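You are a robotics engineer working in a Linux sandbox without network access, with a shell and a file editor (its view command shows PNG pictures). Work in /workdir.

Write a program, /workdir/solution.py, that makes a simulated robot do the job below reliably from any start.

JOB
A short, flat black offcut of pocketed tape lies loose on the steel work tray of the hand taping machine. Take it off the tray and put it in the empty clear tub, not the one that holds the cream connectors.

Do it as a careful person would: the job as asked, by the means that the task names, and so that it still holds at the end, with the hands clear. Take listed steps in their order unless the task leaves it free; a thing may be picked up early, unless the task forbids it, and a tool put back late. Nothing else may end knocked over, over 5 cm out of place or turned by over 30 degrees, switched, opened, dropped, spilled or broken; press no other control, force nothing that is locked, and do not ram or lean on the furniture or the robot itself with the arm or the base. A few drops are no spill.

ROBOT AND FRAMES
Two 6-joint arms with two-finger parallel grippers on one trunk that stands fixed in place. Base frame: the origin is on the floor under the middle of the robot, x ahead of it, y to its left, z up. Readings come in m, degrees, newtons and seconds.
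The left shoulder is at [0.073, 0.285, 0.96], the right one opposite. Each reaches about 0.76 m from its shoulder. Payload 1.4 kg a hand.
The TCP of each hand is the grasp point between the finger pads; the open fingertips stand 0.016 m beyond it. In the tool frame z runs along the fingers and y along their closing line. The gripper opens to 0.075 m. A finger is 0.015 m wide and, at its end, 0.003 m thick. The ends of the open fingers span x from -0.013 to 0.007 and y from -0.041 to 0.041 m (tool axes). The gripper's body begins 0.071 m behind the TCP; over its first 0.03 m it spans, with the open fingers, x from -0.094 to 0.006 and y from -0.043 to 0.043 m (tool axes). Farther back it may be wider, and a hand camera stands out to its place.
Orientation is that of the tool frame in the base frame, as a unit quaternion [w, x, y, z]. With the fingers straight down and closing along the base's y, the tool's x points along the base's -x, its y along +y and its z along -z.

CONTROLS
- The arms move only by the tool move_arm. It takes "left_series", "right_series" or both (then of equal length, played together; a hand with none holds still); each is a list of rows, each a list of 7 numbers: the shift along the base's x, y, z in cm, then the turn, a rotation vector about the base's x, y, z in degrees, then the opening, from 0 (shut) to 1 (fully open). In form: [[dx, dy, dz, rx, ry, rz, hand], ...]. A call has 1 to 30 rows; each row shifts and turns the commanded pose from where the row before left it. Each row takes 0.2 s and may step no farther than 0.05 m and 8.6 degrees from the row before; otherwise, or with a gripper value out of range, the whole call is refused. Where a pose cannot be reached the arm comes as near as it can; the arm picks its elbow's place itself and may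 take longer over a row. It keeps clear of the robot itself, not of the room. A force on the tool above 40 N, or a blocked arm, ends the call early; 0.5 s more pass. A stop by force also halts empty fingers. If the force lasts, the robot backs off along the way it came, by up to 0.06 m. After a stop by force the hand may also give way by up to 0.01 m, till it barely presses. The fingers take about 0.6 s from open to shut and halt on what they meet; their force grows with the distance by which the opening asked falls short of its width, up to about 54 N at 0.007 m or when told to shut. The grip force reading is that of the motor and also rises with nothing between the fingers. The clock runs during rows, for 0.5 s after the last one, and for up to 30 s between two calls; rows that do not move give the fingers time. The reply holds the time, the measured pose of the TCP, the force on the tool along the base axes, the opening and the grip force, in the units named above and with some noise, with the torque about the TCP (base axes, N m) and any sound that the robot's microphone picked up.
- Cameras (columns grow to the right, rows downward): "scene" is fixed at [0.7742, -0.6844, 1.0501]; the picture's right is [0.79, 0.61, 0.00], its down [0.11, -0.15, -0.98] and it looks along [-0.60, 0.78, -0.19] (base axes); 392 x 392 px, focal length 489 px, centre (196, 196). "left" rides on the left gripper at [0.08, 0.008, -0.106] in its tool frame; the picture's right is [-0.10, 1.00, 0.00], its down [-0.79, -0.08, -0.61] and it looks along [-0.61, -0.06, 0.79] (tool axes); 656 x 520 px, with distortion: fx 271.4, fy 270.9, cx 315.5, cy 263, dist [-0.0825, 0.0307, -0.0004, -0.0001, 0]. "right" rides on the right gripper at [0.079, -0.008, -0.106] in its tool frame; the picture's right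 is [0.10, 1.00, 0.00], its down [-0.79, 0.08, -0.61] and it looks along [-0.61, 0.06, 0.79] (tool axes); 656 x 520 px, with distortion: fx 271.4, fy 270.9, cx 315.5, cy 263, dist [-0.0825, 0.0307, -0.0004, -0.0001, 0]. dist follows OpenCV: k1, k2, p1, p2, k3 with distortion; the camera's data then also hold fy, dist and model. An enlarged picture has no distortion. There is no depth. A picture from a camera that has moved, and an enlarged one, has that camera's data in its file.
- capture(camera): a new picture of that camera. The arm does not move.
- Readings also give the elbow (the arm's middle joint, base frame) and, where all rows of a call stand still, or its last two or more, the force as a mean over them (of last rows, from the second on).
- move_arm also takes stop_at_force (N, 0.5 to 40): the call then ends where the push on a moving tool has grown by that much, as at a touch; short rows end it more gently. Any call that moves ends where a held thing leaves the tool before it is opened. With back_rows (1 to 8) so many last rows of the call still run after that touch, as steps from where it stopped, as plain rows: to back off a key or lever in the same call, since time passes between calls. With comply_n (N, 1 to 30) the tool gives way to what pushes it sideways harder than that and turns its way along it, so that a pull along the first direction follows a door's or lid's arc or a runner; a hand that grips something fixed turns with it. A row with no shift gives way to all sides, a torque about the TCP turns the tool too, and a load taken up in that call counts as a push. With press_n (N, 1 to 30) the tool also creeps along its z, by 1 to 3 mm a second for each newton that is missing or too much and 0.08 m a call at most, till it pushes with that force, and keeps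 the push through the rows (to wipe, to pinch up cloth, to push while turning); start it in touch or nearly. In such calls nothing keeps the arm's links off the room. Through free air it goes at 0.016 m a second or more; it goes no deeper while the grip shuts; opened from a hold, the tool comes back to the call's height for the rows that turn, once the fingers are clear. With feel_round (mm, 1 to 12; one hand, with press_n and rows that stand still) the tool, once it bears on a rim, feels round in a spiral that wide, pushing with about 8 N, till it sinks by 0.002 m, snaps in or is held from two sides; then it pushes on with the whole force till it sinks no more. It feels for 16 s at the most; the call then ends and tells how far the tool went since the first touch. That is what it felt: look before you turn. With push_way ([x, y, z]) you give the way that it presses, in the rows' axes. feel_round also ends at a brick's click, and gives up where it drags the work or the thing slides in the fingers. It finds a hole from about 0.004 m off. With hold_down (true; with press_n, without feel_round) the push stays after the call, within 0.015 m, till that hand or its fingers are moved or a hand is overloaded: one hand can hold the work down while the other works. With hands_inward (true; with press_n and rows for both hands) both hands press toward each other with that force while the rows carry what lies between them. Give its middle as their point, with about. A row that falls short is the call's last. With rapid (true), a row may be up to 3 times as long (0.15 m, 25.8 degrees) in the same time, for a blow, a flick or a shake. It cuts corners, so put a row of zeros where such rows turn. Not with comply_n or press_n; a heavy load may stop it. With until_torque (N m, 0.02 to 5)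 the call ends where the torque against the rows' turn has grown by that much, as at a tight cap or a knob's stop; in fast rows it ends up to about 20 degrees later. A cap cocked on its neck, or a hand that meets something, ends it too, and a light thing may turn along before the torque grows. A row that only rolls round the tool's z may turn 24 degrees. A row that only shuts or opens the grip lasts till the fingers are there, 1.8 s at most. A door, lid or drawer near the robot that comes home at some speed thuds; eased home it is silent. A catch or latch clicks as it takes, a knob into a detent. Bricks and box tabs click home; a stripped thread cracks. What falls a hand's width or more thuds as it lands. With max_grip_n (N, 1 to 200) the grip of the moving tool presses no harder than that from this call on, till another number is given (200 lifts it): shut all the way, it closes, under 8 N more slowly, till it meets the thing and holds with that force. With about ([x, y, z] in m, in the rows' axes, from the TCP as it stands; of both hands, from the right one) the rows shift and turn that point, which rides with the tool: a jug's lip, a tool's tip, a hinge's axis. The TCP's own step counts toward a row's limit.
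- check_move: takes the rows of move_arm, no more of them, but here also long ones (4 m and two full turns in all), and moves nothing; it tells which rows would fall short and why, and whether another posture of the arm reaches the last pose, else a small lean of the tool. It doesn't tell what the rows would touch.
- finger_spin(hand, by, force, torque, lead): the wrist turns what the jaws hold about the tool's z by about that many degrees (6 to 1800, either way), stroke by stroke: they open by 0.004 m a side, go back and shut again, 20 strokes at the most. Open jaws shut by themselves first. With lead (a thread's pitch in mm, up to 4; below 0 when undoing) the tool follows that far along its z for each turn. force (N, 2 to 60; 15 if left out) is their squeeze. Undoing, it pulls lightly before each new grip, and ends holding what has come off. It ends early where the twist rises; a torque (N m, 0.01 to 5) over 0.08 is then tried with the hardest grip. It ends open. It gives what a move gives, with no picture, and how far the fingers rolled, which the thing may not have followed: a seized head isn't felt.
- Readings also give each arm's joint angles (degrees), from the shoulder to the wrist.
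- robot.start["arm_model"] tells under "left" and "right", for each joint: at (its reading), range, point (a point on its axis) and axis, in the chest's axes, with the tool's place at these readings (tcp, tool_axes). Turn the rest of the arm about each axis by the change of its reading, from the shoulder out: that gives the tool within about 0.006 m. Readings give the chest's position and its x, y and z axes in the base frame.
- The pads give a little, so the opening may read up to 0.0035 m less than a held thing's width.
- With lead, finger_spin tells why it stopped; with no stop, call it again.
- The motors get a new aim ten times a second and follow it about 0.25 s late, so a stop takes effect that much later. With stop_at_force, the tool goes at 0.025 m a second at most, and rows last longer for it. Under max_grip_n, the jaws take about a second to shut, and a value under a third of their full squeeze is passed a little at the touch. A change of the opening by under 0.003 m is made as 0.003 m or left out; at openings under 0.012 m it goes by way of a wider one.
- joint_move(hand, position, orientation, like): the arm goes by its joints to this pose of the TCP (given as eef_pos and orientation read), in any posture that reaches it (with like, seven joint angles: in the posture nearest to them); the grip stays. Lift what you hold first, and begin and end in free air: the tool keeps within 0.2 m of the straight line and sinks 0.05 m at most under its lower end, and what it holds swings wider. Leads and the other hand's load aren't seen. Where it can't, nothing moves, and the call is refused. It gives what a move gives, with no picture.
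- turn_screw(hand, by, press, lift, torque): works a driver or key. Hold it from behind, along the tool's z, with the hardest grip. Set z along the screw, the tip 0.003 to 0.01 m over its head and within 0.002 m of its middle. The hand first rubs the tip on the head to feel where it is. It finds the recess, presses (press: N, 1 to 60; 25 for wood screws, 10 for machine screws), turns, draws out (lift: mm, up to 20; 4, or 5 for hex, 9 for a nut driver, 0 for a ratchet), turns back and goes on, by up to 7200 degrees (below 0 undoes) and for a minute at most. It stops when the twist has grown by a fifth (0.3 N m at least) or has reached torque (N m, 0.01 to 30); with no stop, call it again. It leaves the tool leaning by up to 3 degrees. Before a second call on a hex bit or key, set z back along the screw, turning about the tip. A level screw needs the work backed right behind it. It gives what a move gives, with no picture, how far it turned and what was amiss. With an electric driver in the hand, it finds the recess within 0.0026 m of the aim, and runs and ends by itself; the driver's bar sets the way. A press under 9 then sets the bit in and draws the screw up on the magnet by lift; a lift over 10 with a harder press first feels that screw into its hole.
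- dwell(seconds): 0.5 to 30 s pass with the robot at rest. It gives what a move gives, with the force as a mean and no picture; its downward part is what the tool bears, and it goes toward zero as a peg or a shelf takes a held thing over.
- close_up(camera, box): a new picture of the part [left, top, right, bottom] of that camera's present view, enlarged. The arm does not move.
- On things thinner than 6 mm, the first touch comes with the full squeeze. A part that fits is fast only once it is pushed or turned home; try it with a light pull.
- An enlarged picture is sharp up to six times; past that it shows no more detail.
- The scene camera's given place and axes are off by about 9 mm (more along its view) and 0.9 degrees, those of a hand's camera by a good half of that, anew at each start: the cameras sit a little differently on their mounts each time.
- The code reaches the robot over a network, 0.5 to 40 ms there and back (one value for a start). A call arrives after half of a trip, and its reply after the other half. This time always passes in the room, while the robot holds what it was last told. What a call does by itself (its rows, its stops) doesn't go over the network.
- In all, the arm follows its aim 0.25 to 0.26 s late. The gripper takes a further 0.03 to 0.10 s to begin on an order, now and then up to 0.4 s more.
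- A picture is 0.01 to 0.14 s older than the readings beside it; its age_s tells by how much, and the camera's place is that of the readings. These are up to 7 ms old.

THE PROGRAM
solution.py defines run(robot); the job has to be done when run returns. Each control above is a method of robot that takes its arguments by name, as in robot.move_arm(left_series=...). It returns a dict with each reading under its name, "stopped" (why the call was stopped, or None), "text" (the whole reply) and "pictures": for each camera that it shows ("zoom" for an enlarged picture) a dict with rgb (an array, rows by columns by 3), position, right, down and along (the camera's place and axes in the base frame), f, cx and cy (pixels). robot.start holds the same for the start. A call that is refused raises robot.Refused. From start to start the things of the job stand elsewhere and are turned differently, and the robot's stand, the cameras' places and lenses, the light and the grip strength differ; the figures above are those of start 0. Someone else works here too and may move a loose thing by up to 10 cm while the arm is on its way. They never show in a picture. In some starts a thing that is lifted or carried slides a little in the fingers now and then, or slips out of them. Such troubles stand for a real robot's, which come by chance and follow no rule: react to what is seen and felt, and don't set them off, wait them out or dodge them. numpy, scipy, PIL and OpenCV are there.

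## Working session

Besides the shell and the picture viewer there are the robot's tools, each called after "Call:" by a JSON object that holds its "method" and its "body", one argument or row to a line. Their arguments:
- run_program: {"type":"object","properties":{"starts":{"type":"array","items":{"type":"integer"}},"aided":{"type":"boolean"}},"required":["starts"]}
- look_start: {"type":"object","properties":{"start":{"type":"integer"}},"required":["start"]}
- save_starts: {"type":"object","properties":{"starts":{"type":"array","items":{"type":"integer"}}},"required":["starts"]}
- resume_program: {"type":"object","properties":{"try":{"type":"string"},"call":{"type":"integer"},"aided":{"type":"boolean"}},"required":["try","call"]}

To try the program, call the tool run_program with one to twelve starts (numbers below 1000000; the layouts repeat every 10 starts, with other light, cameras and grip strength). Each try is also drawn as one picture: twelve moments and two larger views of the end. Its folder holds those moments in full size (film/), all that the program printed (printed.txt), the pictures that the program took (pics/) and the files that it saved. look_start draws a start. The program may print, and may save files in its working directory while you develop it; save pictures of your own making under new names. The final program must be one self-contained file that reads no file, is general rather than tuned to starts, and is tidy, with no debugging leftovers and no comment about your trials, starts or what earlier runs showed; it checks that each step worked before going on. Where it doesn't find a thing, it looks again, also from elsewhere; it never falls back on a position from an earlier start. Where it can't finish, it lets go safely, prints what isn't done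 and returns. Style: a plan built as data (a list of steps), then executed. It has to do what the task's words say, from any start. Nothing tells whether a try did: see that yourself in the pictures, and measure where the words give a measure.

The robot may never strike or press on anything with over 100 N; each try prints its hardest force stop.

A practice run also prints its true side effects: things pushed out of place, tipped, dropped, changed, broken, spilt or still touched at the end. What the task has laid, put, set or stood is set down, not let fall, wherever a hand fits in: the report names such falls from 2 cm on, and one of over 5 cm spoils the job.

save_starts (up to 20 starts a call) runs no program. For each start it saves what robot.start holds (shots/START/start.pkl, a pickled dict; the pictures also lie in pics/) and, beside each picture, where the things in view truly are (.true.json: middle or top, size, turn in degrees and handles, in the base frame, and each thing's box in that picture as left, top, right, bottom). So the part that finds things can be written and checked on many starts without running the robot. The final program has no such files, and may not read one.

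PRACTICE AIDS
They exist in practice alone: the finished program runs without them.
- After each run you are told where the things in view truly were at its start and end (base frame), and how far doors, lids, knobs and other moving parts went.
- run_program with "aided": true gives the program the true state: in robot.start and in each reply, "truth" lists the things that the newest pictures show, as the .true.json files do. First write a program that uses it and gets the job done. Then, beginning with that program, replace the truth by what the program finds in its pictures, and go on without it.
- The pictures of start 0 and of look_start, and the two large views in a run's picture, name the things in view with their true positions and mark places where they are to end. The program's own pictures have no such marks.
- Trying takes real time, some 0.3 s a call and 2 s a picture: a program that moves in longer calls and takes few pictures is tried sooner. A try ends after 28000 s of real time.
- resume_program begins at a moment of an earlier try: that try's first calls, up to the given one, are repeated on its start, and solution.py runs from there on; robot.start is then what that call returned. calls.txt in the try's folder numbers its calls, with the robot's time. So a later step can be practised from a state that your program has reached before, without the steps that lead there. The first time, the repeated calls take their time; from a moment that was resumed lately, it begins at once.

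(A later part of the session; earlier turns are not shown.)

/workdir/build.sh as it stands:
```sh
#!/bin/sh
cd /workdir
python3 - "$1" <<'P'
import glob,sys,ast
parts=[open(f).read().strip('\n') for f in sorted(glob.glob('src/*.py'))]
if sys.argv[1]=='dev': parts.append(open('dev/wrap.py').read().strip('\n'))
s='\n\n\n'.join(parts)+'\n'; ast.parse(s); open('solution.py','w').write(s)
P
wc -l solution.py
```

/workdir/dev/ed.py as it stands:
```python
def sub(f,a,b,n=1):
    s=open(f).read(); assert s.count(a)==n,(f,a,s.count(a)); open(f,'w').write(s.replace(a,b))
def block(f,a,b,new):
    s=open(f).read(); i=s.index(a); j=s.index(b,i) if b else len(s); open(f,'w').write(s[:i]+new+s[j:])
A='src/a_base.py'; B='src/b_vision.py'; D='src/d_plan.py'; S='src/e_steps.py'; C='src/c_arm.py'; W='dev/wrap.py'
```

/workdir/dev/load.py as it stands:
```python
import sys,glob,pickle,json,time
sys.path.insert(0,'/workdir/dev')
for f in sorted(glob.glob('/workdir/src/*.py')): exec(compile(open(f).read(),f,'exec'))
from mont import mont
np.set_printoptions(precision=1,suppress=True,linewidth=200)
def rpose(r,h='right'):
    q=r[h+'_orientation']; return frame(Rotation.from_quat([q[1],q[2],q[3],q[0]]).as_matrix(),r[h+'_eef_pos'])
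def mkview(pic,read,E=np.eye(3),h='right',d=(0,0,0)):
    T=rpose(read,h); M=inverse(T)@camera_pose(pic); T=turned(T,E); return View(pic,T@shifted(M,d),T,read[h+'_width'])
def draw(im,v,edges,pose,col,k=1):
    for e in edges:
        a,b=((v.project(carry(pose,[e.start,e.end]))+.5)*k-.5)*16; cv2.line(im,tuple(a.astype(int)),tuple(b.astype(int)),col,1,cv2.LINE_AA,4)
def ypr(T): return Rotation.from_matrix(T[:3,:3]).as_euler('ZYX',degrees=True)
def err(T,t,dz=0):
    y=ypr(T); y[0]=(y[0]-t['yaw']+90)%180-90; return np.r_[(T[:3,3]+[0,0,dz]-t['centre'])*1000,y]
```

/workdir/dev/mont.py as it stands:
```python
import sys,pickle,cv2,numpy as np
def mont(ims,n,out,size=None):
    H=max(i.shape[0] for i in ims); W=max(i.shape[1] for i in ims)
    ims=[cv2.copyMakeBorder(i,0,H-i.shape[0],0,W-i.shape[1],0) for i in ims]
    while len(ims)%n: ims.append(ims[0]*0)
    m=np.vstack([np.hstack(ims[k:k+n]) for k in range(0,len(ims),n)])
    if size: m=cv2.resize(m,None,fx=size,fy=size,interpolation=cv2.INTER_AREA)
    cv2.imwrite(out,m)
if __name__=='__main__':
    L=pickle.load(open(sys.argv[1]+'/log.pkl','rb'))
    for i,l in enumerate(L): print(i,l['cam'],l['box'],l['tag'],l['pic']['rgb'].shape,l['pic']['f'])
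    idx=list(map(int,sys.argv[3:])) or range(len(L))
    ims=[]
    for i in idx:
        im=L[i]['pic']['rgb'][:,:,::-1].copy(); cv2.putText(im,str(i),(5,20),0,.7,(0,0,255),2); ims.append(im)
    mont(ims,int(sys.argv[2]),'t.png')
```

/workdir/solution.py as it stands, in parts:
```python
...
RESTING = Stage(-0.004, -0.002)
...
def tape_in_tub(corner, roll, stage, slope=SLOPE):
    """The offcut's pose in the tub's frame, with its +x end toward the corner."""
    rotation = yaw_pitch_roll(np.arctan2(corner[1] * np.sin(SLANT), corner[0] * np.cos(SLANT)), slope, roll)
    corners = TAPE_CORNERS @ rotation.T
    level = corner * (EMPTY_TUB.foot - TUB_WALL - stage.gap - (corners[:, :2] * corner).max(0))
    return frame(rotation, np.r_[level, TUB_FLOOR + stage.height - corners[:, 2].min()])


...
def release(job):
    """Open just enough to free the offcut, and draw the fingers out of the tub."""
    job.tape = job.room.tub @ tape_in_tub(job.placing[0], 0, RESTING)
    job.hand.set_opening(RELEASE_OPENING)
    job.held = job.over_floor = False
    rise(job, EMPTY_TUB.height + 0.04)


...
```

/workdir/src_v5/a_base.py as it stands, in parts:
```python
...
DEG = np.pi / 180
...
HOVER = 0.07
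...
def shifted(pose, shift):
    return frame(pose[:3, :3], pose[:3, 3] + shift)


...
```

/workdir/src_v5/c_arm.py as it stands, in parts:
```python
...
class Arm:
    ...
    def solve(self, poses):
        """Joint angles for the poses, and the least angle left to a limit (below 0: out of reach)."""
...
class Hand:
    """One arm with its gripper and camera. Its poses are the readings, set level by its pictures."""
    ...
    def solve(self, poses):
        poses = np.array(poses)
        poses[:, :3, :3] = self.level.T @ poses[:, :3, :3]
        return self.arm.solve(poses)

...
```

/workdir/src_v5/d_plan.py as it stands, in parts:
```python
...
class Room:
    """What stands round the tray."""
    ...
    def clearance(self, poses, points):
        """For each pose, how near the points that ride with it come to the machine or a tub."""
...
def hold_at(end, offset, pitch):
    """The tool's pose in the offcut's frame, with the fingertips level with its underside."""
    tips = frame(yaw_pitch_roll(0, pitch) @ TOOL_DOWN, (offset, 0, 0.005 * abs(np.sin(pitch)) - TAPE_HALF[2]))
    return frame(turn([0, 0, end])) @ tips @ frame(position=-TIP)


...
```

View /workdir/runs/022_start52/film.png

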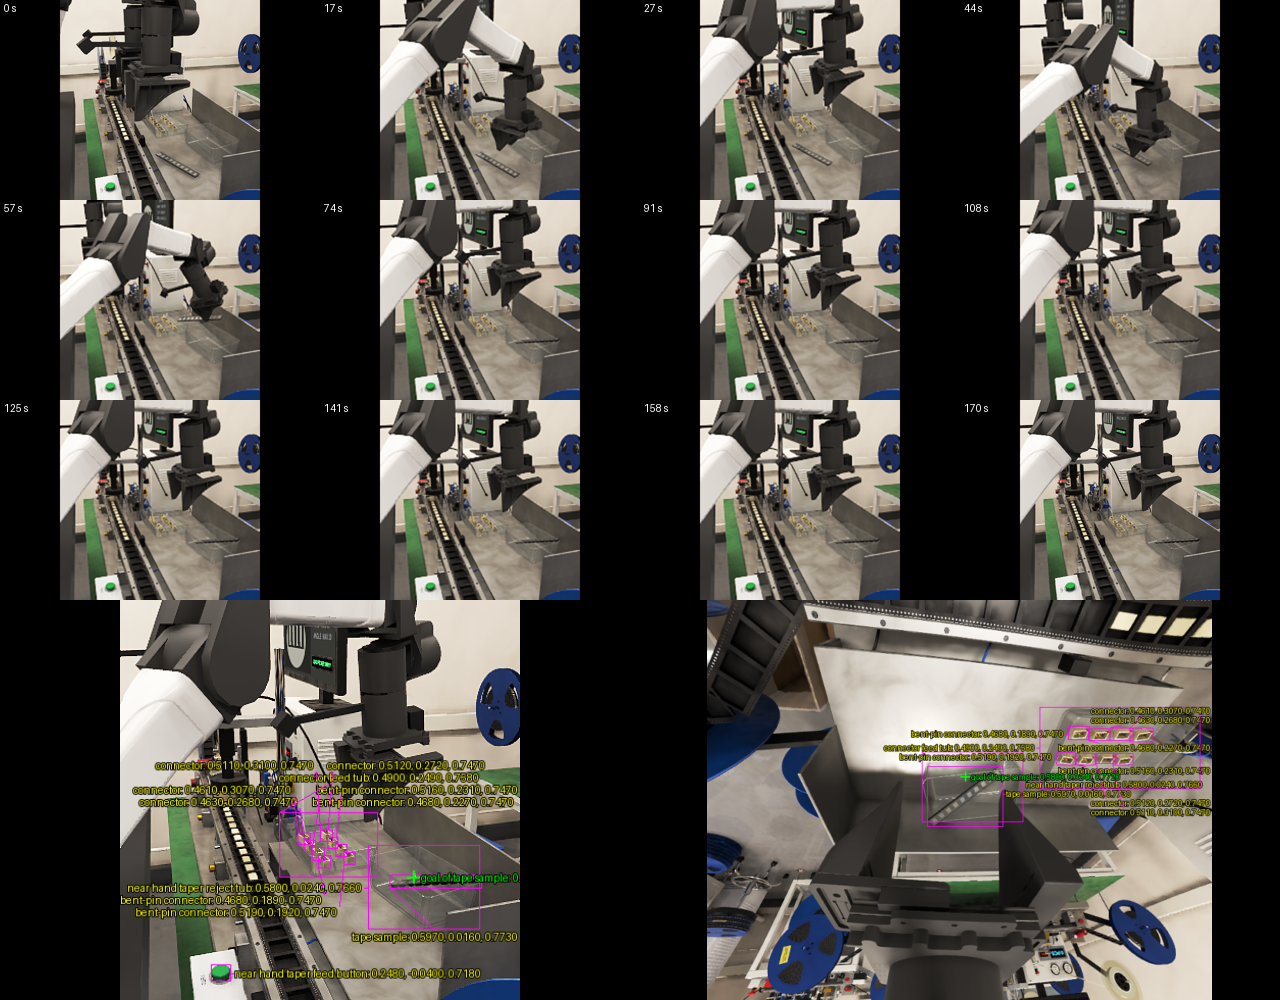

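```bash
cd /workdir && sed -i 's/^EARLY=1/EARLY=0/' dev/wrap.py && cat dev/lib2.py | head -50; ls shots | head -30
```

```text
exec(open('/workdir/dev/load.py').read())
TUB='near hand taper reject tub'
def items(pats,tags):
    for d in sorted(sum([glob.glob('/workdir/runs/'+p) for p in pats],[])):
        L=pickle.load(open(d+'/log.pkl','rb'))
        for i,l in enumerate(L):
            if any(l['tag'].startswith(t) for t in tags):
                th={t['name']:t for t in l['truth'] or []}
                yield d.split('/')[-1],i,l,th
def lview(l): return View(l['pic'],l['camera'],l['tool'],l['opening'])
def heldtape(l,v):
    g=l['tool']@inverse(l['hold']); f=find_tape(v,g,(.11,.03))
    return f and like(f.pose,g)
def relerr(tub,tape,th):
    """error of believed tub relative to tape: along tape, lateral (tub centre), z, yaw, lateral at the high end"""
    et=err(tape,th['tape sample']); eb=err(tub,th[TUB],.03)
    a=unit(tape[:3,0]*(1,1,0)); n=np.cross((0,0,1),a)
    dy=eb[3]-et[3]
    # a common yaw error turns the offset between them
    off=(np.array(th[TUB]['centre'])-th['tape sample']['centre'])*1000
    d=eb[:3]-et[:3]-np.cross((0,0,et[3]*DEG),off)
    return np.array([d@a,d@n,d[2],dy,d@n-dy*DEG*90])
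def truetub(l,tape,th):
    et=err(tape,th['tape sample']); t=th[TUB]
    R=turn((0,0,et[3]*DEG)); off=np.array(t['centre'])-th['tape sample']['centre']
    return frame(R@turn((0,0,t['yaw']*DEG)),tape[:3,3]+R@off-(0,0,.03))
def enh(v):
    g=np.log(v.grey+25); g=cv2.GaussianBlur(g,(0,0),1.0); h=g-cv2.GaussianBlur(g,(0,0),10)
    return cv2.cvtColor(np.clip(128+h*1200,0,255).astype(np.uint8),cv2.COLOR_GRAY2BGR)
import os
def dataset():
    if os.path.exists('/workdir/dev/sight.pkl'): return pickle.load(open('/workdir/dev/sight.pkl','rb'))
    D=[]
    for d,i,l,th in items(['011*','012*'],['carry','extra','lower']):
        if TUB not in th or 'tape sample' not in th: continue
        v=lview(l); tape=heldtape(l,v)
        if tape is None: continue
        D.append((d,i,l,th,tape))
    pickle.dump(D,open('/workdir/dev/sight.pkl','wb')); return D
def prep(l,tape):
    v=lview(l); v.hide(carry(tape,TAPE_CORNERS),.001); Room(l['button']).hide_walls(v); return v
0
1
10
11
12
13
14
15
16
17
18
19
2
3
4
5
6
7
8
9
```

```bash
cd /workdir && cat dev/load.py && cat > dev/t60.py <<'P'
exec(open('/workdir/dev/lib2.py').read())
L=pickle.load(open('/workdir/runs/022_start52/log.pkl','rb'))
class R: pass
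r=R(); r.start=pickle.load(open('/workdir/shots/2/start.pkl','rb'))
hand=Hand(r,'right')
l=L[20]; room=Room(l['button']); room.tub=l['tub'] if l['tub'] is not None else L[19]['tub']; tape=L[19]['tape']
print(tape[:3,3],room.tub[:3,3])
for op in (.044,.036):
  skin=hand.skin(op)
  for end in (0,np.pi):
    print('op',op,'end',end)
    for off in (.03,.02,.01,0,-.01,-.02,-.03,-.04):
        row=[]
        for p in (-30,-21,-15,-8,0,6,11,16,21,26):
            g=tape@hold_at(end,off,p*DEG); ps=[g,shifted(g,(0,0,HOVER))]
            row.append('%4.0f/%3.0f'%(hand.solve(ps)[1].min()/DEG,room.clearance(ps,skin).min()*1000))
        print('%5.2f'%off,' '.join(row))
P
python3 dev/t60.py
```

```text
import sys,glob,pickle,json,time
sys.path.insert(0,'/workdir/dev')
for f in sorted(glob.glob('/workdir/src/*.py')): exec(compile(open(f).read(),f,'exec'))
from mont import mont
np.set_printoptions(precision=1,suppress=True,linewidth=200)
def rpose(r,h='right'):
    q=r[h+'_orientation']; return frame(Rotation.from_quat([q[1],q[2],q[3],q[0]]).as_matrix(),r[h+'_eef_pos'])
def mkview(pic,read,E=np.eye(3),h='right',d=(0,0,0)):
    T=rpose(read,h); M=inverse(T)@camera_pose(pic); T=turned(T,E); return View(pic,T@shifted(M,d),T,read[h+'_width'])
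def draw(im,v,edges,pose,col,k=1):
    for e in edges:
        a,b=((v.project(carry(pose,[e.start,e.end]))+.5)*k-.5)*16; cv2.line(im,tuple(a.astype(int)),tuple(b.astype(int)),col,1,cv2.LINE_AA,4)
def ypr(T): return Rotation.from_matrix(T[:3,:3]).as_euler('ZYX',degrees=True)
def err(T,t,dz=0):
    y=ypr(T); y[0]=(y[0]-t['yaw']+90)%180-90; return np.r_[(T[:3,3]+[0,0,dz]-t['centre'])*1000,y]
[0.6 0.  0.8] [0.6 0.  0.7]
op 0.044 end 0
 0.03  -57/  0  -57/  0  -57/  0  -57/  0  -57/  1  -57/  1  -57/  1  -57/ -2  -57/ -2  -57/ -2
 0.02  -57/  0  -57/  0  -57/  0  -57/  0  -57/  4  -57/  4  -57/  4  -57/  3  -57/  1  -57/ -2
 0.01  -57/  0  -57/  0  -57/  0  -57/  0  -57/  2  -57/  7  -57/  7  -57/  7  -57/  6  -57/  2
 0.00  -57/  0  -57/  0  -57/  0  -57/  0  -57/  0  -57/  9  -57/ 10  -57/  9  -57/  9  -57/  7
-0.01  -57/  0  -57/  0  -57/  0  -57/  0  -57/  0  -57/  5  -57/ 10  -57/ 12  -57/ 11  -57/ 10
-0.02  -57/  0  -57/  0  -57/  0  -57/  0  -57/  0  -57/  0  -57/  5  -57/ 10  -57/ 13  -57/ 10
-0.03  -57/  0  -57/  0  -57/  0  -57/  0  -57/  0  -57/  0  -57/  0  -57/  3  -57/  9  -57/  6
-0.04  -57/  0  -57/  0  -57/  0  -57/  0  -57/  0  -57/  0  -57/  0  -57/  0  -57/  0  -57/  3
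op 0.044 end 3.141592653589793
 0.03  -57/ -2  -57/ -2  -57/ -2  -57/ -2  -57/ -1  -57/  0  -57/  6  -57/  7  -57/  3  -57/  1
 0.02  -57/ -2  -57/ -2  -57/ -2  -57/ -2  -57/ -2  -57/ -1  -57/  4  -57/  9  -57/  9  -57/  5
 0.01  -57/ -2  -57/ -2  -57/ -2  -57/ -2  -57/ -2  -57/ -2  -57/  1  -57/  7  -57/ 12  -57/ 10
 0.00  -57/ -2  -57/ -2  -57/ -2  -57/ -2  -57/ -1  -57/ -2  -57/ -1  -57/  4  -57/  9  -57/ 12
-0.01  -57/ -2  -57/ -2  -57/ -2  -57/ -2  -57/ -2  -57/ -2  -57/ -2  -57/  2  -57/  6  -57/  9
-0.02  -57/ -2  -57/ -2  -57/ -2  -57/ -2  -57/ -2  -57/ -2  -57/ -2  -57/ -0  -57/  3  -57/  6
-0.03  -57/ -2  -57/ -2  -57/ -2  -57/ -2  -57/ -2  -57/ -2  -57/ -2  -57/ -2  -57/ -0  -57/  2
-0.04  -57/ -2  -57/ -2  -57/ -2  -57/ -2  -57/ -2  -57/ -2  -57/ -2  -57/ -2  -57/ -2  -57/ -1
op 0.036 end 0
 0.03  -57/  0  -57/  0  -57/  0  -57/  0  -57/  5  -57/  5  -57/  4  -57/  1  -57/ -2  -57/ -2
 0.02  -57/  0  -57/  0  -57/  0  -57/  0  -57/  5  -57/  8  -57/  8  -57/  6  -57/  3  -57/ -0
 0.01  -57/  0  -57/  0  -57/  0  -57/  0  -57/  2  -57/ 11  -57/ 11  -57/ 10  -57/  8  -57/  4
 0.00  -57/  0  -57/  0  -57/  0  -57/  1  -57/  0  -57/  9  -57/ 14  -57/ 13  -57/ 12  -57/  9
-0.01  -57/  0  -57/  0  -57/  0  -57/  0  -57/  0  -57/  5  -57/ 12  -57/ 15  -57/ 14  -57/ 13
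-0.02  -57/  0  -57/  0  -57/  0  -57/  0  -57/  0  -57/  2  -57/  6  -57/ 12  -57/ 16  -57/ 10
-0.03  -57/  0  -57/  0  -57/  0  -57/  0  -57/  0  -57/  0  -57/  1  -57/  4  -57/ 10  -57/  6
-0.04  -57/  0  -57/  0  -57/  0  -57/  0  -57/  0  -57/  0  -57/  0  -57/  1  -57/  2  -57/  3
op 0.036 end 3.141592653589793
 0.03  -57/ -2  -57/ -2  -57/ -2  -57/ -2  -57/ -2  -57/  2  -57/  9  -57/  9  -57/  6  -57/  3
 0.02  -57/ -2  -57/ -2  -57/ -2  -57/ -2  -57/ -2  -57/  1  -57/  6  -57/ 12  -57/ 11  -57/  8
 0.01  -57/ -2  -57/ -2  -57/ -2  -57/ -2  -57/ -2  -57/ -1  -57/  4  -57/ 10  -57/ 15  -57/ 13
 0.00  -57/ -2  -57/ -2  -57/ -2  -57/ -2  -57/ -2  -57/ -2  -57/  2  -57/  7  -57/ 12  -57/ 16
-0.01  -57/ -2  -57/ -2  -57/ -2  -57/ -2  -57/ -2  -57/ -1  -57/ -0  -57/  4  -57/  9  -57/ 12
-0.02  -57/ -2  -57/ -2  -57/ -2  -57/ -2  -57/ -2  -57/ -2  -57/ -2  -57/  2  -57/  6  -57/  9
-0.03  -57/ -2  -57/ -2  -57/ -2  -57/ -2  -57/ -1  -57/ -2  -57/ -2  -57/ -1  -57/  3  -57/  5
-0.04  -57/ -2  -57/ -2  -57/ -2  -57/ -2  -57/ -2  -57/ -2  -57/ -2  -57/ -2  -57/ -1  -57/  1
```

```bash
cd /workdir && python3 - <<'P'
exec(open('dev/ed.py').read())
sub(S,"    job.tape = job.room.tub @ tape_in_tub(job.placing[0], 0, RESTING)\n","")
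P
./build.sh && python3 - <<'P'
import re,ast,collections
s=open('/workdir/solution.py').read()
print('long',[i+1 for i,l in enumerate(s.split('\n')) if len(l)>118])
t=ast.parse(s)
names=[n.name for n in ast.walk(t) if isinstance(n,(ast.FunctionDef,ast.ClassDef))]+[x.id for n in t.body if isinstance(n,ast.Assign) for x in n.targets if isinstance(x,ast.Name)]
print('unused',[n for n in names if len(re.findall(r'\b'+n+r'\b',s))<2])
for f in ast.walk(t):
    if isinstance(f,ast.FunctionDef):
        st={n.id for n in ast.walk(f) if isinstance(n,ast.Name) and isinstance(n.ctx,ast.Store)}|{a.arg for a in f.args.args}
        ld={n.id for n in ast.walk(f) if isinstance(n,ast.Name) and isinstance(n.ctx,ast.Load)}
        if st-ld-{'_','self'}: print(f.name,st-ld)
print(re.findall(r'\n\n\n\n+',s).__len__(), re.findall(r'open\(|truth|pickle',s))
P
```

```text
1332 solution.py
long []
unused []
0 []
```

Call:
{"method": "run_program", "body": {
  "starts": [100,101,102,103,104,105,106,107,108,109]
}}

```text
start 100: the program ran to its end; ended at 70 s after 34 calls; force stops 0; side effects: none; picture: runs/023_start100/film.png
truly, at the start (base frame, m): tape sample middle [0.38, -0.175, 0.739], turned -73.0 degrees; near hand taper reject tub middle [0.492, -0.16, 0.766], turned 96.0 degrees; bent-pin connector middle [0.418, 0.045, 0.747], turned -83.0 degrees; bent-pin connector middle [0.418, 0.083, 0.747], turned -84.0 degrees; near hand taper feed button middle [0.198, -0.09, 0.718], slid to -0.0 (shut 0.0, open 0.004); connector middle [0.413, 0.124, 0.747], turned -84.0 degrees; connector feed tub middle [0.44, 0.105, 0.758], turned -86.0 degrees; bent-pin connector middle [0.469, 0.048, 0.747], turned -95.0 degrees; connector middle [0.411,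 0.163, 0.747], turned -77.0 degrees; bent-pin connector middle [0.466, 0.087, 0.747], turned -91.0 degrees; connector middle [0.462, 0.128, 0.747], turned -86.0 degrees; connector middle [0.461, 0.166, 0.747], turned -77.0 degrees
truly, at the end (base frame, m): tape sample middle [0.486, -0.16, 0.762], turned 126.0 degrees; near hand taper reject tub middle [0.484, -0.159, 0.766], turned 97.0 degrees; bent-pin connector middle [0.418, 0.045, 0.747], turned -83.0 degrees; bent-pin connector middle [0.469, 0.048, 0.747], turned -95.0 degrees; bent-pin connector middle [0.418, 0.083, 0.747], turned -84.0 degrees; bent-pin connector middle [0.466, 0.087, 0.747], turned -91.0 degrees; connector feed tub middle [0.44, 0.105, 0.758], turned -86.0 degrees; connector middle [0.413, 0.124, 0.747], turned -84.0 degrees; near hand taper feed button middle [0.198, -0.09, 0.718], slid to -0.0 (shut 0.0, open 0.004); connector middle [0.462, 0.128, 0.747], turned -86.0 degrees; connector middle [0.411, 0.163, 0.747], turned -77.0 degrees; connector middle [0.461, 0.166, 0.747], turned -77.0 degrees
truly, parts that move: near hand taper feed button slides from 0 (shut) to 4 (open) mm: -0 at the start, -0 to -0 on the way, -0 at the end; near hand taper power switch turns from -25 (shut) to 25 (open) degrees: 25 at the start, 25 to 25 on the way, 25 at the end
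Done: the offcut lies in the empty tub.

start 101: the program ran to its end; ended at 87 s after 43 calls; force stops 0; side effects: none; picture: runs/023_start101/film.png
truly, at the start (base frame, m): tape sample middle [0.427, -0.08, 0.739], turned 103.0 degrees; near hand taper reject tub middle [0.573, -0.095, 0.766], turned -98.0 degrees; near hand taper feed button middle [0.248, -0.04, 0.718], slid to -0.0 (shut 0.0, open 0.004); bent-pin connector middle [0.468, 0.12, 0.747], turned -83.0 degrees; bent-pin connector middle [0.468, 0.158, 0.747], turned -84.0 degrees; connector middle [0.463, 0.199, 0.747], turned -84.0 degrees; connector feed tub middle [0.49, 0.18, 0.758], turned -86.0 degrees; bent-pin connector middle [0.519, 0.123, 0.747], turned -95.0 degrees; connector middle [0.461, 0.238, 0.747], turned -77.0 degrees; bent-pin connector middle [0.516, 0.162, 0.747], turned -91.0 degrees; connector middle [0.512, 0.203, 0.747], turned -86.0 degrees; connector middle [0.511, 0.241, 0.747], turned -77.0 degrees
truly, at the end (base frame, m): tape sample middle [0.572, -0.096, 0.762], turned -128.0 degrees; near hand taper reject tub middle [0.571, -0.097, 0.766], turned -98.0 degrees; bent-pin connector middle [0.468, 0.12, 0.747], turned -83.0 degrees; bent-pin connector middle [0.519, 0.123, 0.747], turned -95.0 degrees; bent-pin connector middle [0.468, 0.158, 0.747], turned -84.0 degrees; bent-pin connector middle [0.516, 0.162, 0.747], turned -91.0 degrees; connector feed tub middle [0.49, 0.18, 0.758], turned -86.0 degrees; near hand taper feed button middle [0.248, -0.04, 0.718], slid to -0.0 (shut 0.0, open 0.004); connector middle [0.463, 0.199, 0.747], turned -84.0 degrees; connector middle [0.512, 0.203, 0.747], turned -86.0 degrees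; connector middle [0.461, 0.238, 0.747], turned -77.0 degrees; connector middle [0.511, 0.241, 0.747], turned -77.0 degrees
truly, parts that move: near hand taper feed button slides from 0 (shut) to 4 (open) mm: -0 at the start, -0 to -0 on the way, -0 at the end
Setback in 'line up over the offcut': the offcut has moved
Done: the offcut lies in the empty tub.

start 102: the program ran to its end; ended at 64 s after 37 calls; force stops 0; side effects: none; picture: runs/023_start102/film.png
truly, at the start (base frame, m): tape sample middle [0.445, -0.024, 0.739], turned -64.0 degrees; near hand taper reject tub middle [0.58, 0.024, 0.766], turned 101.0 degrees; near hand taper feed button middle [0.248, -0.04, 0.718], slid to -0.0 (shut 0.0, open 0.004); bent-pin connector middle [0.468, 0.189, 0.747], turned -83.0 degrees; bent-pin connector middle [0.468, 0.227, 0.747], turned -84.0 degrees; connector middle [0.463, 0.268, 0.747], turned -84.0 degrees; connector feed tub middle [0.49, 0.249, 0.758], turned -86.0 degrees; bent-pin connector middle [0.519, 0.192, 0.747], turned -95.0 degrees; connector middle [0.461, 0.307, 0.747], turned -77.0 degrees; bent-pin connector middle [0.516, 0.231, 0.747], turned -91.0 degrees; connector middle [0.512, 0.272, 0.747], turned -86.0 degrees; connector middle [0.511, 0.31, 0.747], turned -77.0 degrees
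truly, at the end (base frame, m): tape sample middle [0.58, 0.027, 0.762], turned -51.0 degrees; near hand taper reject tub middle [0.579, 0.028, 0.766], turned 100.0 degrees; bent-pin connector middle [0.468, 0.189, 0.747], turned -83.0 degrees; near hand taper feed button middle [0.248, -0.04, 0.718], slid to -0.0 (shut 0.0, open 0.004); bent-pin connector middle [0.519, 0.192, 0.747], turned -95.0 degrees; bent-pin connector middle [0.468, 0.227, 0.747], turned -84.0 degrees; bent-pin connector middle [0.516, 0.231, 0.747], turned -91.0 degrees; connector middle [0.463, 0.268, 0.747], turned -84.0 degrees; connector middle [0.461, 0.307, 0.747], turned -77.0 degrees; connector feed tub middle [0.49, 0.249, 0.758], turned -86.0 degrees; connector middle [0.512, 0.272, 0.747], turned -86.0 degrees; connector middle [0.511, 0.31, 0.747], turned -77.0 degrees
truly, parts that move: near hand taper feed button slides from 0 (shut) to 4 (open) mm: -0 at the start, -0 to -0 on the way, -0 at the end
Done: the offcut lies in the empty tub.

start 103: the program ran to its end; ended at 81 s after 46 calls; force stops 0; side effects: none; picture: runs/023_start103/film.png
truly, at the start (base frame, m): tape sample middle [0.432, -0.013, 0.739], turned 59.0 degrees; near hand taper reject tub middle [0.575, -0.046, 0.766], turned -93.0 degrees; bent-pin connector middle [0.468, 0.157, 0.747], turned -84.0 degrees; bent-pin connector middle [0.468, 0.119, 0.747], turned -83.0 degrees; near hand taper feed button middle [0.248, -0.04, 0.718], slid to -0.0 (shut 0.0, open 0.004); connector middle [0.463, 0.198, 0.747], turned -84.0 degrees; connector middle [0.461, 0.237, 0.747], turned -77.0 degrees; connector feed tub middle [0.49, 0.179, 0.758], turned -86.0 degrees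; bent-pin connector middle [0.516, 0.161, 0.747], turned -91.0 degrees; bent-pin connector middle [0.519, 0.122, 0.747], turned -95.0 degrees; connector middle [0.512, 0.202, 0.747], turned -86.0 degrees; connector middle [0.511, 0.24, 0.747], turned -77.0 degrees
truly, at the end (base frame, m): tape sample middle [0.571, -0.051, 0.762], turned 58.0 degrees; near hand taper reject tub middle [0.569, -0.052, 0.766], turned -92.0 degrees; bent-pin connector middle [0.468, 0.119, 0.747], turned -83.0 degrees; bent-pin connector middle [0.519, 0.122, 0.747], turned -95.0 degrees; bent-pin connector middle [0.468, 0.157, 0.747], turned -84.0 degrees; bent-pin connector middle [0.516, 0.161, 0.747], turned -91.0 degrees; connector feed tub middle [0.49, 0.179, 0.758], turned -86.0 degrees; near hand taper feed button middle [0.248, -0.04, 0.718], slid to -0.0 (shut 0.0, open 0.004); connector middle [0.463, 0.198, 0.747], turned -84.0 degrees; connector middle [0.512, 0.202, 0.747], turned -86.0 degrees; connector middle [0.461, 0.237, 0.747], turned -77.0 degrees; connector middle [0.511, 0.24, 0.747], turned -77.0 degrees
truly, parts that move: near hand taper feed button slides from 0 (shut) to 4 (open) mm: -0 at the start, -0 to -0 on the way, -0 at the end
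Setback in 'line up over the offcut': the offcut is no longer where it was
Done: the offcut lies in the empty tub.

start 104: the program ran to its end; ended at 64 s after 37 calls; force stops 0; side effects: none; picture: runs/023_start104/film.png
truly, at the start (base frame, m): tape sample middle [0.45, -0.093, 0.739], turned -90.0 degrees; near hand taper reject tub middle [0.567, -0.099, 0.766], turned 104.0 degrees; near hand taper feed button middle [0.248, -0.09, 0.718], slid to -0.0 (shut 0.0, open 0.004); bent-pin connector middle [0.468, 0.057, 0.747], turned -83.0 degrees; bent-pin connector middle [0.468, 0.095, 0.747], turned -84.0 degrees; connector middle [0.463, 0.136, 0.747], turned -84.0 degrees; connector feed tub middle [0.49, 0.117, 0.758], turned -86.0 degrees; connector middle [0.461, 0.175, 0.747], turned -77.0 degrees; bent-pin connector middle [0.519, 0.06, 0.747], turned -95.0 degrees; bent-pin connector middle [0.516, 0.099, 0.747], turned -91.0 degrees; connector middle [0.512, 0.14, 0.747], turned -86.0 degrees; connector middle [0.511, 0.178, 0.747], turned -77.0 degrees
truly, at the end (base frame, m): tape sample middle [0.562, -0.099, 0.762], turned -48.0 degrees; near hand taper reject tub middle [0.56, -0.098, 0.766], turned 103.0 degrees; bent-pin connector middle [0.468, 0.057, 0.747], turned -83.0 degrees; bent-pin connector middle [0.519, 0.06, 0.747], turned -95.0 degrees; bent-pin connector middle [0.468, 0.095, 0.747], turned -84.0 degrees; bent-pin connector middle [0.516, 0.099, 0.747], turned -91.0 degrees; connector feed tub middle [0.49, 0.117, 0.758], turned -86.0 degrees; connector middle [0.463, 0.136, 0.747], turned -84.0 degrees; near hand taper feed button middle [0.248, -0.09, 0.718], slid to -0.0 (shut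 0.0, open 0.004); connector middle [0.512, 0.14, 0.747], turned -86.0 degrees; connector middle [0.461, 0.175, 0.747], turned -77.0 degrees; connector middle [0.511, 0.178, 0.747], turned -77.0 degrees
truly, parts that move: near hand taper feed button slides from 0 (shut) to 4 (open) mm: -0 at the start, -0 to -0 on the way, -0 at the end
Done: the offcut lies in the empty tub.

start 105: the program ran to its end; ended at 62 s after 35 calls; force stops 0; side effects: none; picture: runs/023_start105/film.png
truly, at the start (base frame, m): tape sample middle [0.464, -0.087, 0.739], turned -105.0 degrees; near hand taper reject tub middle [0.579, -0.079, 0.766], turned -101.0 degrees; near hand taper feed button middle [0.248, -0.04, 0.718], slid to -0.0 (shut 0.0, open 0.004); bent-pin connector middle [0.468, 0.114, 0.747], turned -83.0 degrees; bent-pin connector middle [0.468, 0.152, 0.747], turned -84.0 degrees; connector middle [0.463, 0.193, 0.747], turned -84.0 degrees; connector feed tub middle [0.49, 0.174, 0.758], turned -86.0 degrees; connector middle [0.461, 0.232, 0.747], turned -77.0 degrees; bent-pin connector middle [0.519, 0.117, 0.747], turned -95.0 degrees; bent-pin connector middle [0.516, 0.156, 0.747], turned -91.0 degrees; connector middle [0.512, 0.197, 0.747], turned -86.0 degrees; connector middle [0.511, 0.235, 0.747], turned -77.0 degrees
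truly, at the end (base frame, m): tape sample middle [0.576, -0.083, 0.762], turned -131.0 degrees; near hand taper reject tub middle [0.575, -0.084, 0.766], turned -102.0 degrees; bent-pin connector middle [0.468, 0.114, 0.747], turned -83.0 degrees; bent-pin connector middle [0.519, 0.117, 0.747], turned -95.0 degrees; bent-pin connector middle [0.468, 0.152, 0.747], turned -84.0 degrees; bent-pin connector middle [0.516, 0.156, 0.747], turned -91.0 degrees; connector feed tub middle [0.49, 0.174, 0.758], turned -86.0 degrees; near hand taper feed button middle [0.248, -0.04, 0.718], slid to -0.0 (shut 0.0, open 0.004); connector middle [0.463, 0.193, 0.747], turned -84.0 degrees; connector middle [0.512, 0.197, 0.747], turned -86.0 degrees; connector middle [0.461, 0.232, 0.747], turned -77.0 degrees; connector middle [0.511, 0.235, 0.747], turned -77.0 degrees
truly, parts that move: near hand taper feed button slides from 0 (shut) to 4 (open) mm: -0 at the start, -0 to -0 on the way, -0 at the end
Done: the offcut lies in the empty tub.

start 106: the program ran to its end; ended at 63 s after 34 calls; force stops 0; side effects: none; picture: runs/023_start106/film.png
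truly, at the start (base frame, m): tape sample middle [0.429, -0.084, 0.739], turned -63.0 degrees; near hand taper reject tub middle [0.556, -0.096, 0.766], turned -80.0 degrees; bent-pin connector middle [0.468, 0.1, 0.747], turned -84.0 degrees; bent-pin connector middle [0.468, 0.062, 0.747], turned -83.0 degrees; connector middle [0.463, 0.141, 0.747], turned -84.0 degrees; near hand taper feed button middle [0.248, -0.09, 0.718], slid to -0.0 (shut 0.0, open 0.004); connector middle [0.461, 0.18, 0.747], turned -77.0 degrees; connector feed tub middle [0.49, 0.122, 0.758], turned -86.0 degrees; bent-pin connector middle [0.516, 0.104, 0.747], turned -91.0 degrees; bent-pin connector middle [0.519, 0.065, 0.747], turned -95.0 degrees; connector middle [0.512, 0.145, 0.747], turned -86.0 degrees; connector middle [0.511, 0.183, 0.747], turned -77.0 degrees
truly, at the end (base frame, m): tape sample middle [0.556, -0.097, 0.762], turned -110.0 degrees; near hand taper reject tub middle [0.555, -0.098, 0.766], turned -80.0 degrees; bent-pin connector middle [0.468, 0.062, 0.747], turned -83.0 degrees; bent-pin connector middle [0.519, 0.065, 0.747], turned -95.0 degrees; bent-pin connector middle [0.468, 0.1, 0.747], turned -84.0 degrees; bent-pin connector middle [0.516, 0.104, 0.747], turned -91.0 degrees; connector feed tub middle [0.49, 0.122, 0.758], turned -86.0 degrees; near hand taper feed button middle [0.248, -0.09, 0.718], slid to -0.0 (shut 0.0, open 0.004); connector middle [0.463, 0.141, 0.747], turned -84.0 degrees; connector middle [0.512, 0.145, 0.747], turned -86.0 degrees; connector middle [0.461, 0.18, 0.747], turned -77.0 degrees; connector middle [0.511, 0.183, 0.747], turned -77.0 degrees; near hand taper sealing head middle [0.33, 0.58, 0.774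], slid to -0.0 (shut 0.0, open 0.011)
truly, parts that move: near hand taper feed button slides from 0 (shut) to 4 (open) mm: -0 at the start, -0 to -0 on the way, -0 at the end; near hand taper power switch turns from -25 (shut) to 25 (open) degrees: 25 at the start, 25 to 25 on the way, 25 at the end; near hand taper sealing head slides from 0 (shut) to 11 (open) mm: -0 at the start, -0 to -0 on the way, -0 at the end
Done: the offcut lies in the empty tub.

start 107: the program ran to its end; ended at 66 s after 37 calls; force stops 0; side effects: none; picture: runs/023_start107/film.png
truly, at the start (base frame, m): tape sample middle [0.381, -0.021, 0.739], turned -62.0 degrees; near hand taper reject tub middle [0.525, -0.048, 0.766], turned -93.0 degrees; bent-pin connector middle [0.418, 0.117, 0.747], turned -83.0 degrees; near hand taper feed button middle [0.198, -0.09, 0.718], slid to -0.0 (shut 0.0, open 0.004); bent-pin connector middle [0.418, 0.155, 0.747], turned -84.0 degrees; connector middle [0.413, 0.196, 0.747], turned -84.0 degrees; connector feed tub middle [0.44, 0.177, 0.758], turned -86.0 degrees; bent-pin connector middle [0.469, 0.12, 0.747], turned -95.0 degrees; connector middle [0.411, 0.235, 0.747], turned -77.0 degrees; bent-pin connector middle [0.466, 0.159, 0.747], turned -91.0 degrees; connector middle [0.462, 0.2, 0.747], turned -86.0 degrees; connector middle [0.461, 0.238, 0.747], turned -77.0 degrees
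truly, at the end (base frame, m): tape sample middle [0.524, -0.05, 0.762], turned 58.0 degrees; near hand taper reject tub middle [0.522, -0.051, 0.766], turned -93.0 degrees; bent-pin connector middle [0.418, 0.117, 0.747], turned -83.0 degrees; bent-pin connector middle [0.469, 0.12, 0.747], turned -95.0 degrees; near hand taper feed button middle [0.198, -0.09, 0.718], slid to -0.0 (shut 0.0, open 0.004); bent-pin connector middle [0.418, 0.155, 0.747], turned -84.0 degrees; connector middle [0.411, 0.235, 0.747], turned -77.0 degrees; connector middle [0.413, 0.196, 0.747], turned -84.0 degrees; bent-pin connector middle [0.466, 0.159, 0.747], turned -91.0 degrees; connector feed tub middle [0.44, 0.177, 0.758], turned -86.0 degrees; connector middle [0.461, 0.238, 0.747], turned -77.0 degrees; connector middle [0.462, 0.2, 0.747], turned -86.0 degrees; near hand taper sealing head middle [0.28, 0.58, 0.774], slid to -0.0 (shut 0.0, open 0.011); near hand taper power switch middle [0.467, 0.58, 0.915], turned to 25.0 degrees (shut -25.0, open 25.0); near hand taper heat dial middle [0.469, 0.57, 0.825], turned to 140.0 degrees (shut 0.0, open 210.0)
truly, parts that move: near hand taper feed button slides from 0 (shut) to 4 (open) mm: -0 at the start, -0 to -0 on the way, -0 at the end; near hand taper sealing head slides from 0 (shut) to 11 (open) mm: -0 at the start, -0 to -0 on the way, -0 at the end; near hand taper power switch turns from -25 (shut) to 25 (open) degrees: 25 at the start, 25 to 25 on the way, 25 at the end; near hand taper heat dial turns from 0 (shut) to 210 (open) degrees: 140 at the start, 140 to 140 on the way, 140 at the end
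Done: the offcut lies in the empty tub.

start 108: the program ran to its end; ended at 69 s after 36 calls; force stops 0; side effects: none; picture: runs/023_start108/film.png
truly, at the start (base frame, m): tape sample middle [0.462, -0.065, 0.739], turned -77.0 degrees; near hand taper reject tub middle [0.575, 0.023, 0.766], turned -93.0 degrees; bent-pin connector middle [0.468, 0.188, 0.747], turned -83.0 degrees; bent-pin connector middle [0.468, 0.226, 0.747], turned -84.0 degrees; near hand taper feed button middle [0.248, -0.04, 0.718], slid to -0.0 (shut 0.0, open 0.004); connector middle [0.463, 0.267, 0.747], turned -84.0 degrees; connector feed tub middle [0.49, 0.248, 0.758], turned -86.0 degrees; bent-pin connector middle [0.519, 0.191, 0.747], turned -95.0 degrees; bent-pin connector middle [0.516, 0.23, 0.747], turned -91.0 degrees; connector middle [0.461, 0.306, 0.747], turned -77.0 degrees; connector middle [0.512, 0.271, 0.747], turned -86.0 degrees; connector middle [0.511, 0.309, 0.747], turned -77.0 degrees
truly, at the end (base frame, m): tape sample middle [0.58, 0.017, 0.762], turned 118.0 degrees; near hand taper reject tub middle [0.581, 0.016, 0.766], turned -91.0 degrees; bent-pin connector middle [0.468, 0.188, 0.747], turned -83.0 degrees; near hand taper feed button middle [0.248, -0.04, 0.718], slid to -0.0 (shut 0.0, open 0.004); bent-pin connector middle [0.519, 0.191, 0.747], turned -95.0 degrees; bent-pin connector middle [0.468, 0.226, 0.747], turned -84.0 degrees; bent-pin connector middle [0.516, 0.23, 0.747], turned -91.0 degrees; connector middle [0.463, 0.267, 0.747], turned -84.0 degrees; connector middle [0.461, 0.306, 0.747], turned -77.0 degrees; connector feed tub middle [0.49, 0.248, 0.758], turned -86.0 degrees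; connector middle [0.512, 0.271, 0.747], turned -86.0 degrees; connector middle [0.511, 0.309, 0.747], turned -77.0 degrees
truly, parts that move: near hand taper feed button slides from 0 (shut) to 4 (open) mm: -0 at the start, -0 to -0 on the way, -0 at the end
Done: the offcut lies in the empty tub.

start 109: the program ran to its end; ended at 67 s after 34 calls; force stops 0; side effects: none; picture: runs/023_start109/film.png
truly, at the start (base frame, m): tape sample middle [0.371, -0.092, 0.739], turned -72.0 degrees; near hand taper reject tub middle [0.516, -0.057, 0.766], turned -108.0 degrees; bent-pin connector middle [0.418, 0.142, 0.747], turned -83.0 degrees; bent-pin connector middle [0.418, 0.18, 0.747], turned -84.0 degrees; connector middle [0.413, 0.221, 0.747], turned -84.0 degrees; connector feed tub middle [0.44, 0.202, 0.758], turned -86.0 degrees; bent-pin connector middle [0.469, 0.145, 0.747], turned -95.0 degrees; near hand taper feed button middle [0.198, -0.09, 0.718], slid to -0.0 (shut 0.0, open 0.004); bent-pin connector middle [0.466, 0.184, 0.747], turned -91.0 degrees; connector middle [0.411, 0.26, 0.747], turned -77.0 degrees; connector middle [0.462, 0.225, 0.747], turned -86.0 degrees; connector middle [0.461, 0.263, 0.747], turned -77.0 degrees
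truly, at the end (base frame, m): tape sample middle [0.517, -0.061, 0.762], turned 102.0 degrees; near hand taper reject tub middle [0.518, -0.063, 0.766], turned -108.0 degrees; near hand taper feed button middle [0.198, -0.09, 0.718], slid to -0.0 (shut 0.0, open 0.004); bent-pin connector middle [0.418, 0.142, 0.747], turned -83.0 degrees; connector middle [0.411, 0.26, 0.747], turned -77.0 degrees; connector middle [0.413, 0.221, 0.747], turned -84.0 degrees; bent-pin connector middle [0.469, 0.145, 0.747], turned -95.0 degrees; bent-pin connector middle [0.418, 0.18, 0.747], turned -84.0 degrees; connector feed tub middle [0.44, 0.202, 0.758], turned -86.0 degrees; bent-pin connector middle [0.466, 0.184, 0.747], turned -91.0 degrees; connector middle [0.461, 0.263, 0.747], turned -77.0 degrees; connector middle [0.462, 0.225, 0.747], turned -86.0 degrees
truly, parts that move: near hand taper feed button slides from 0 (shut) to 4 (open) mm: -0 at the start, -0 to -0 on the way, -0 at the end
Done: the offcut lies in the empty tub.
```

View /workdir/runs/023_start103/film.png

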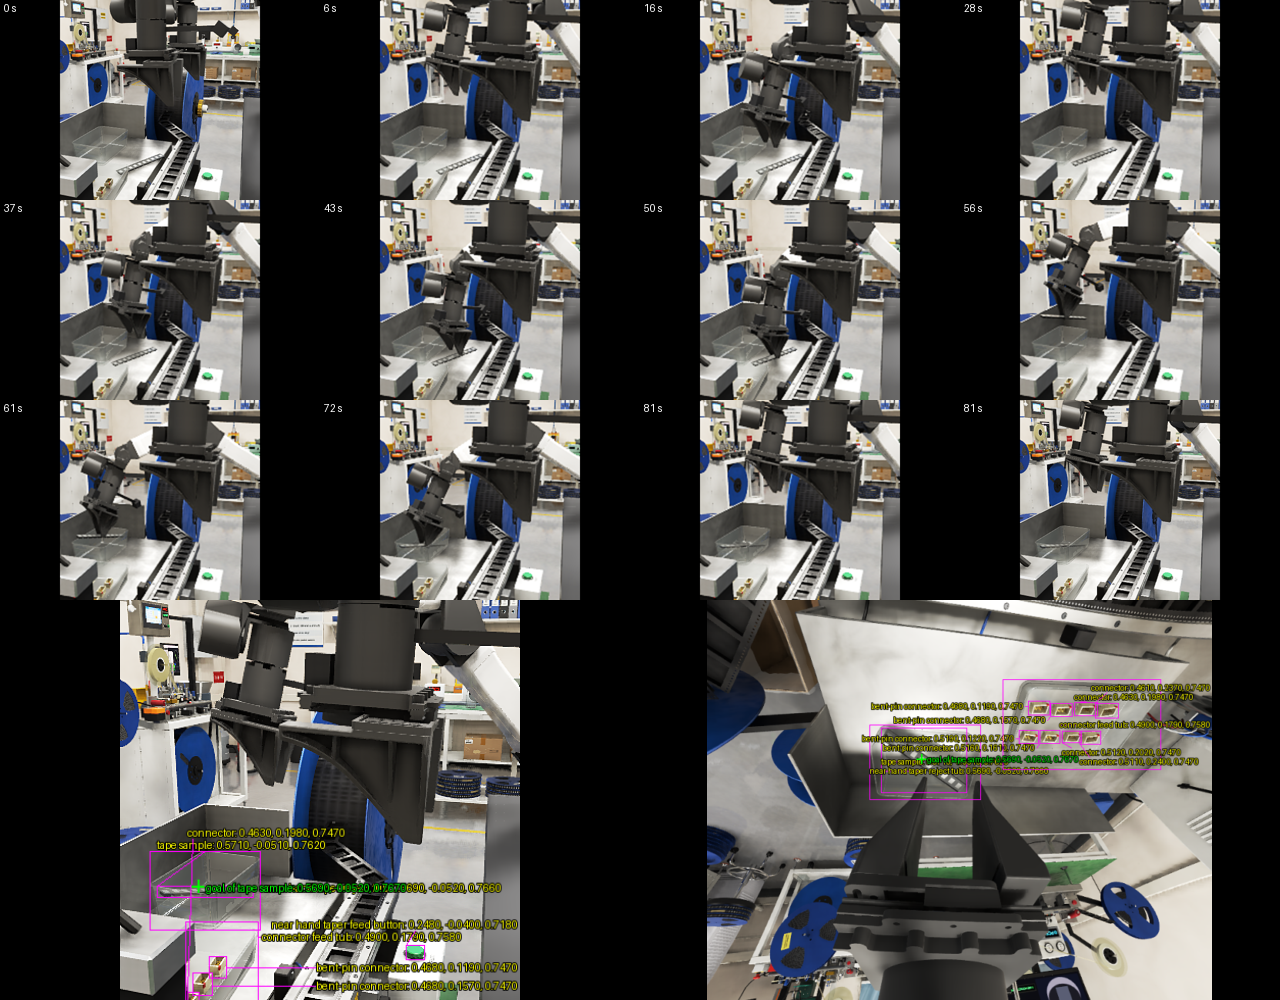

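```bash
cd /workdir && cp solution.py solution_v6_10of10.py && ls runs/023_start100 runs/023_start100/pics runs/023_start100/film | head -70
```

```text
runs/023_start100:
calls.txt
film
film.png
pics
printed.txt
solution.py

runs/023_start100/film:
00_0s.png
01_8s.png
02_19s.png
03_24s.png
04_31s.png
05_45s.png
06_45s.png
07_52s.png
08_57s.png
09_63s.png
10_70s.png
11_70s.png

runs/023_start100/pics:
000_left.json
000_left.png
000_right.json
000_right.png
000_scene.json
000_scene.png
004_right.json
004_right.png
005_zoom.json
005_zoom.png
006_zoom.json
006_zoom.png
009_right.json
009_right.png
010_zoom.json
010_zoom.png
012_zoom.json
012_zoom.png
014_zoom.json
014_zoom.png
022_zoom.json
022_zoom.png
026_zoom.json
026_zoom.png
030_zoom.json
030_zoom.png
036_zoom.json
036_zoom.png
041_zoom.json
041_zoom.png
```

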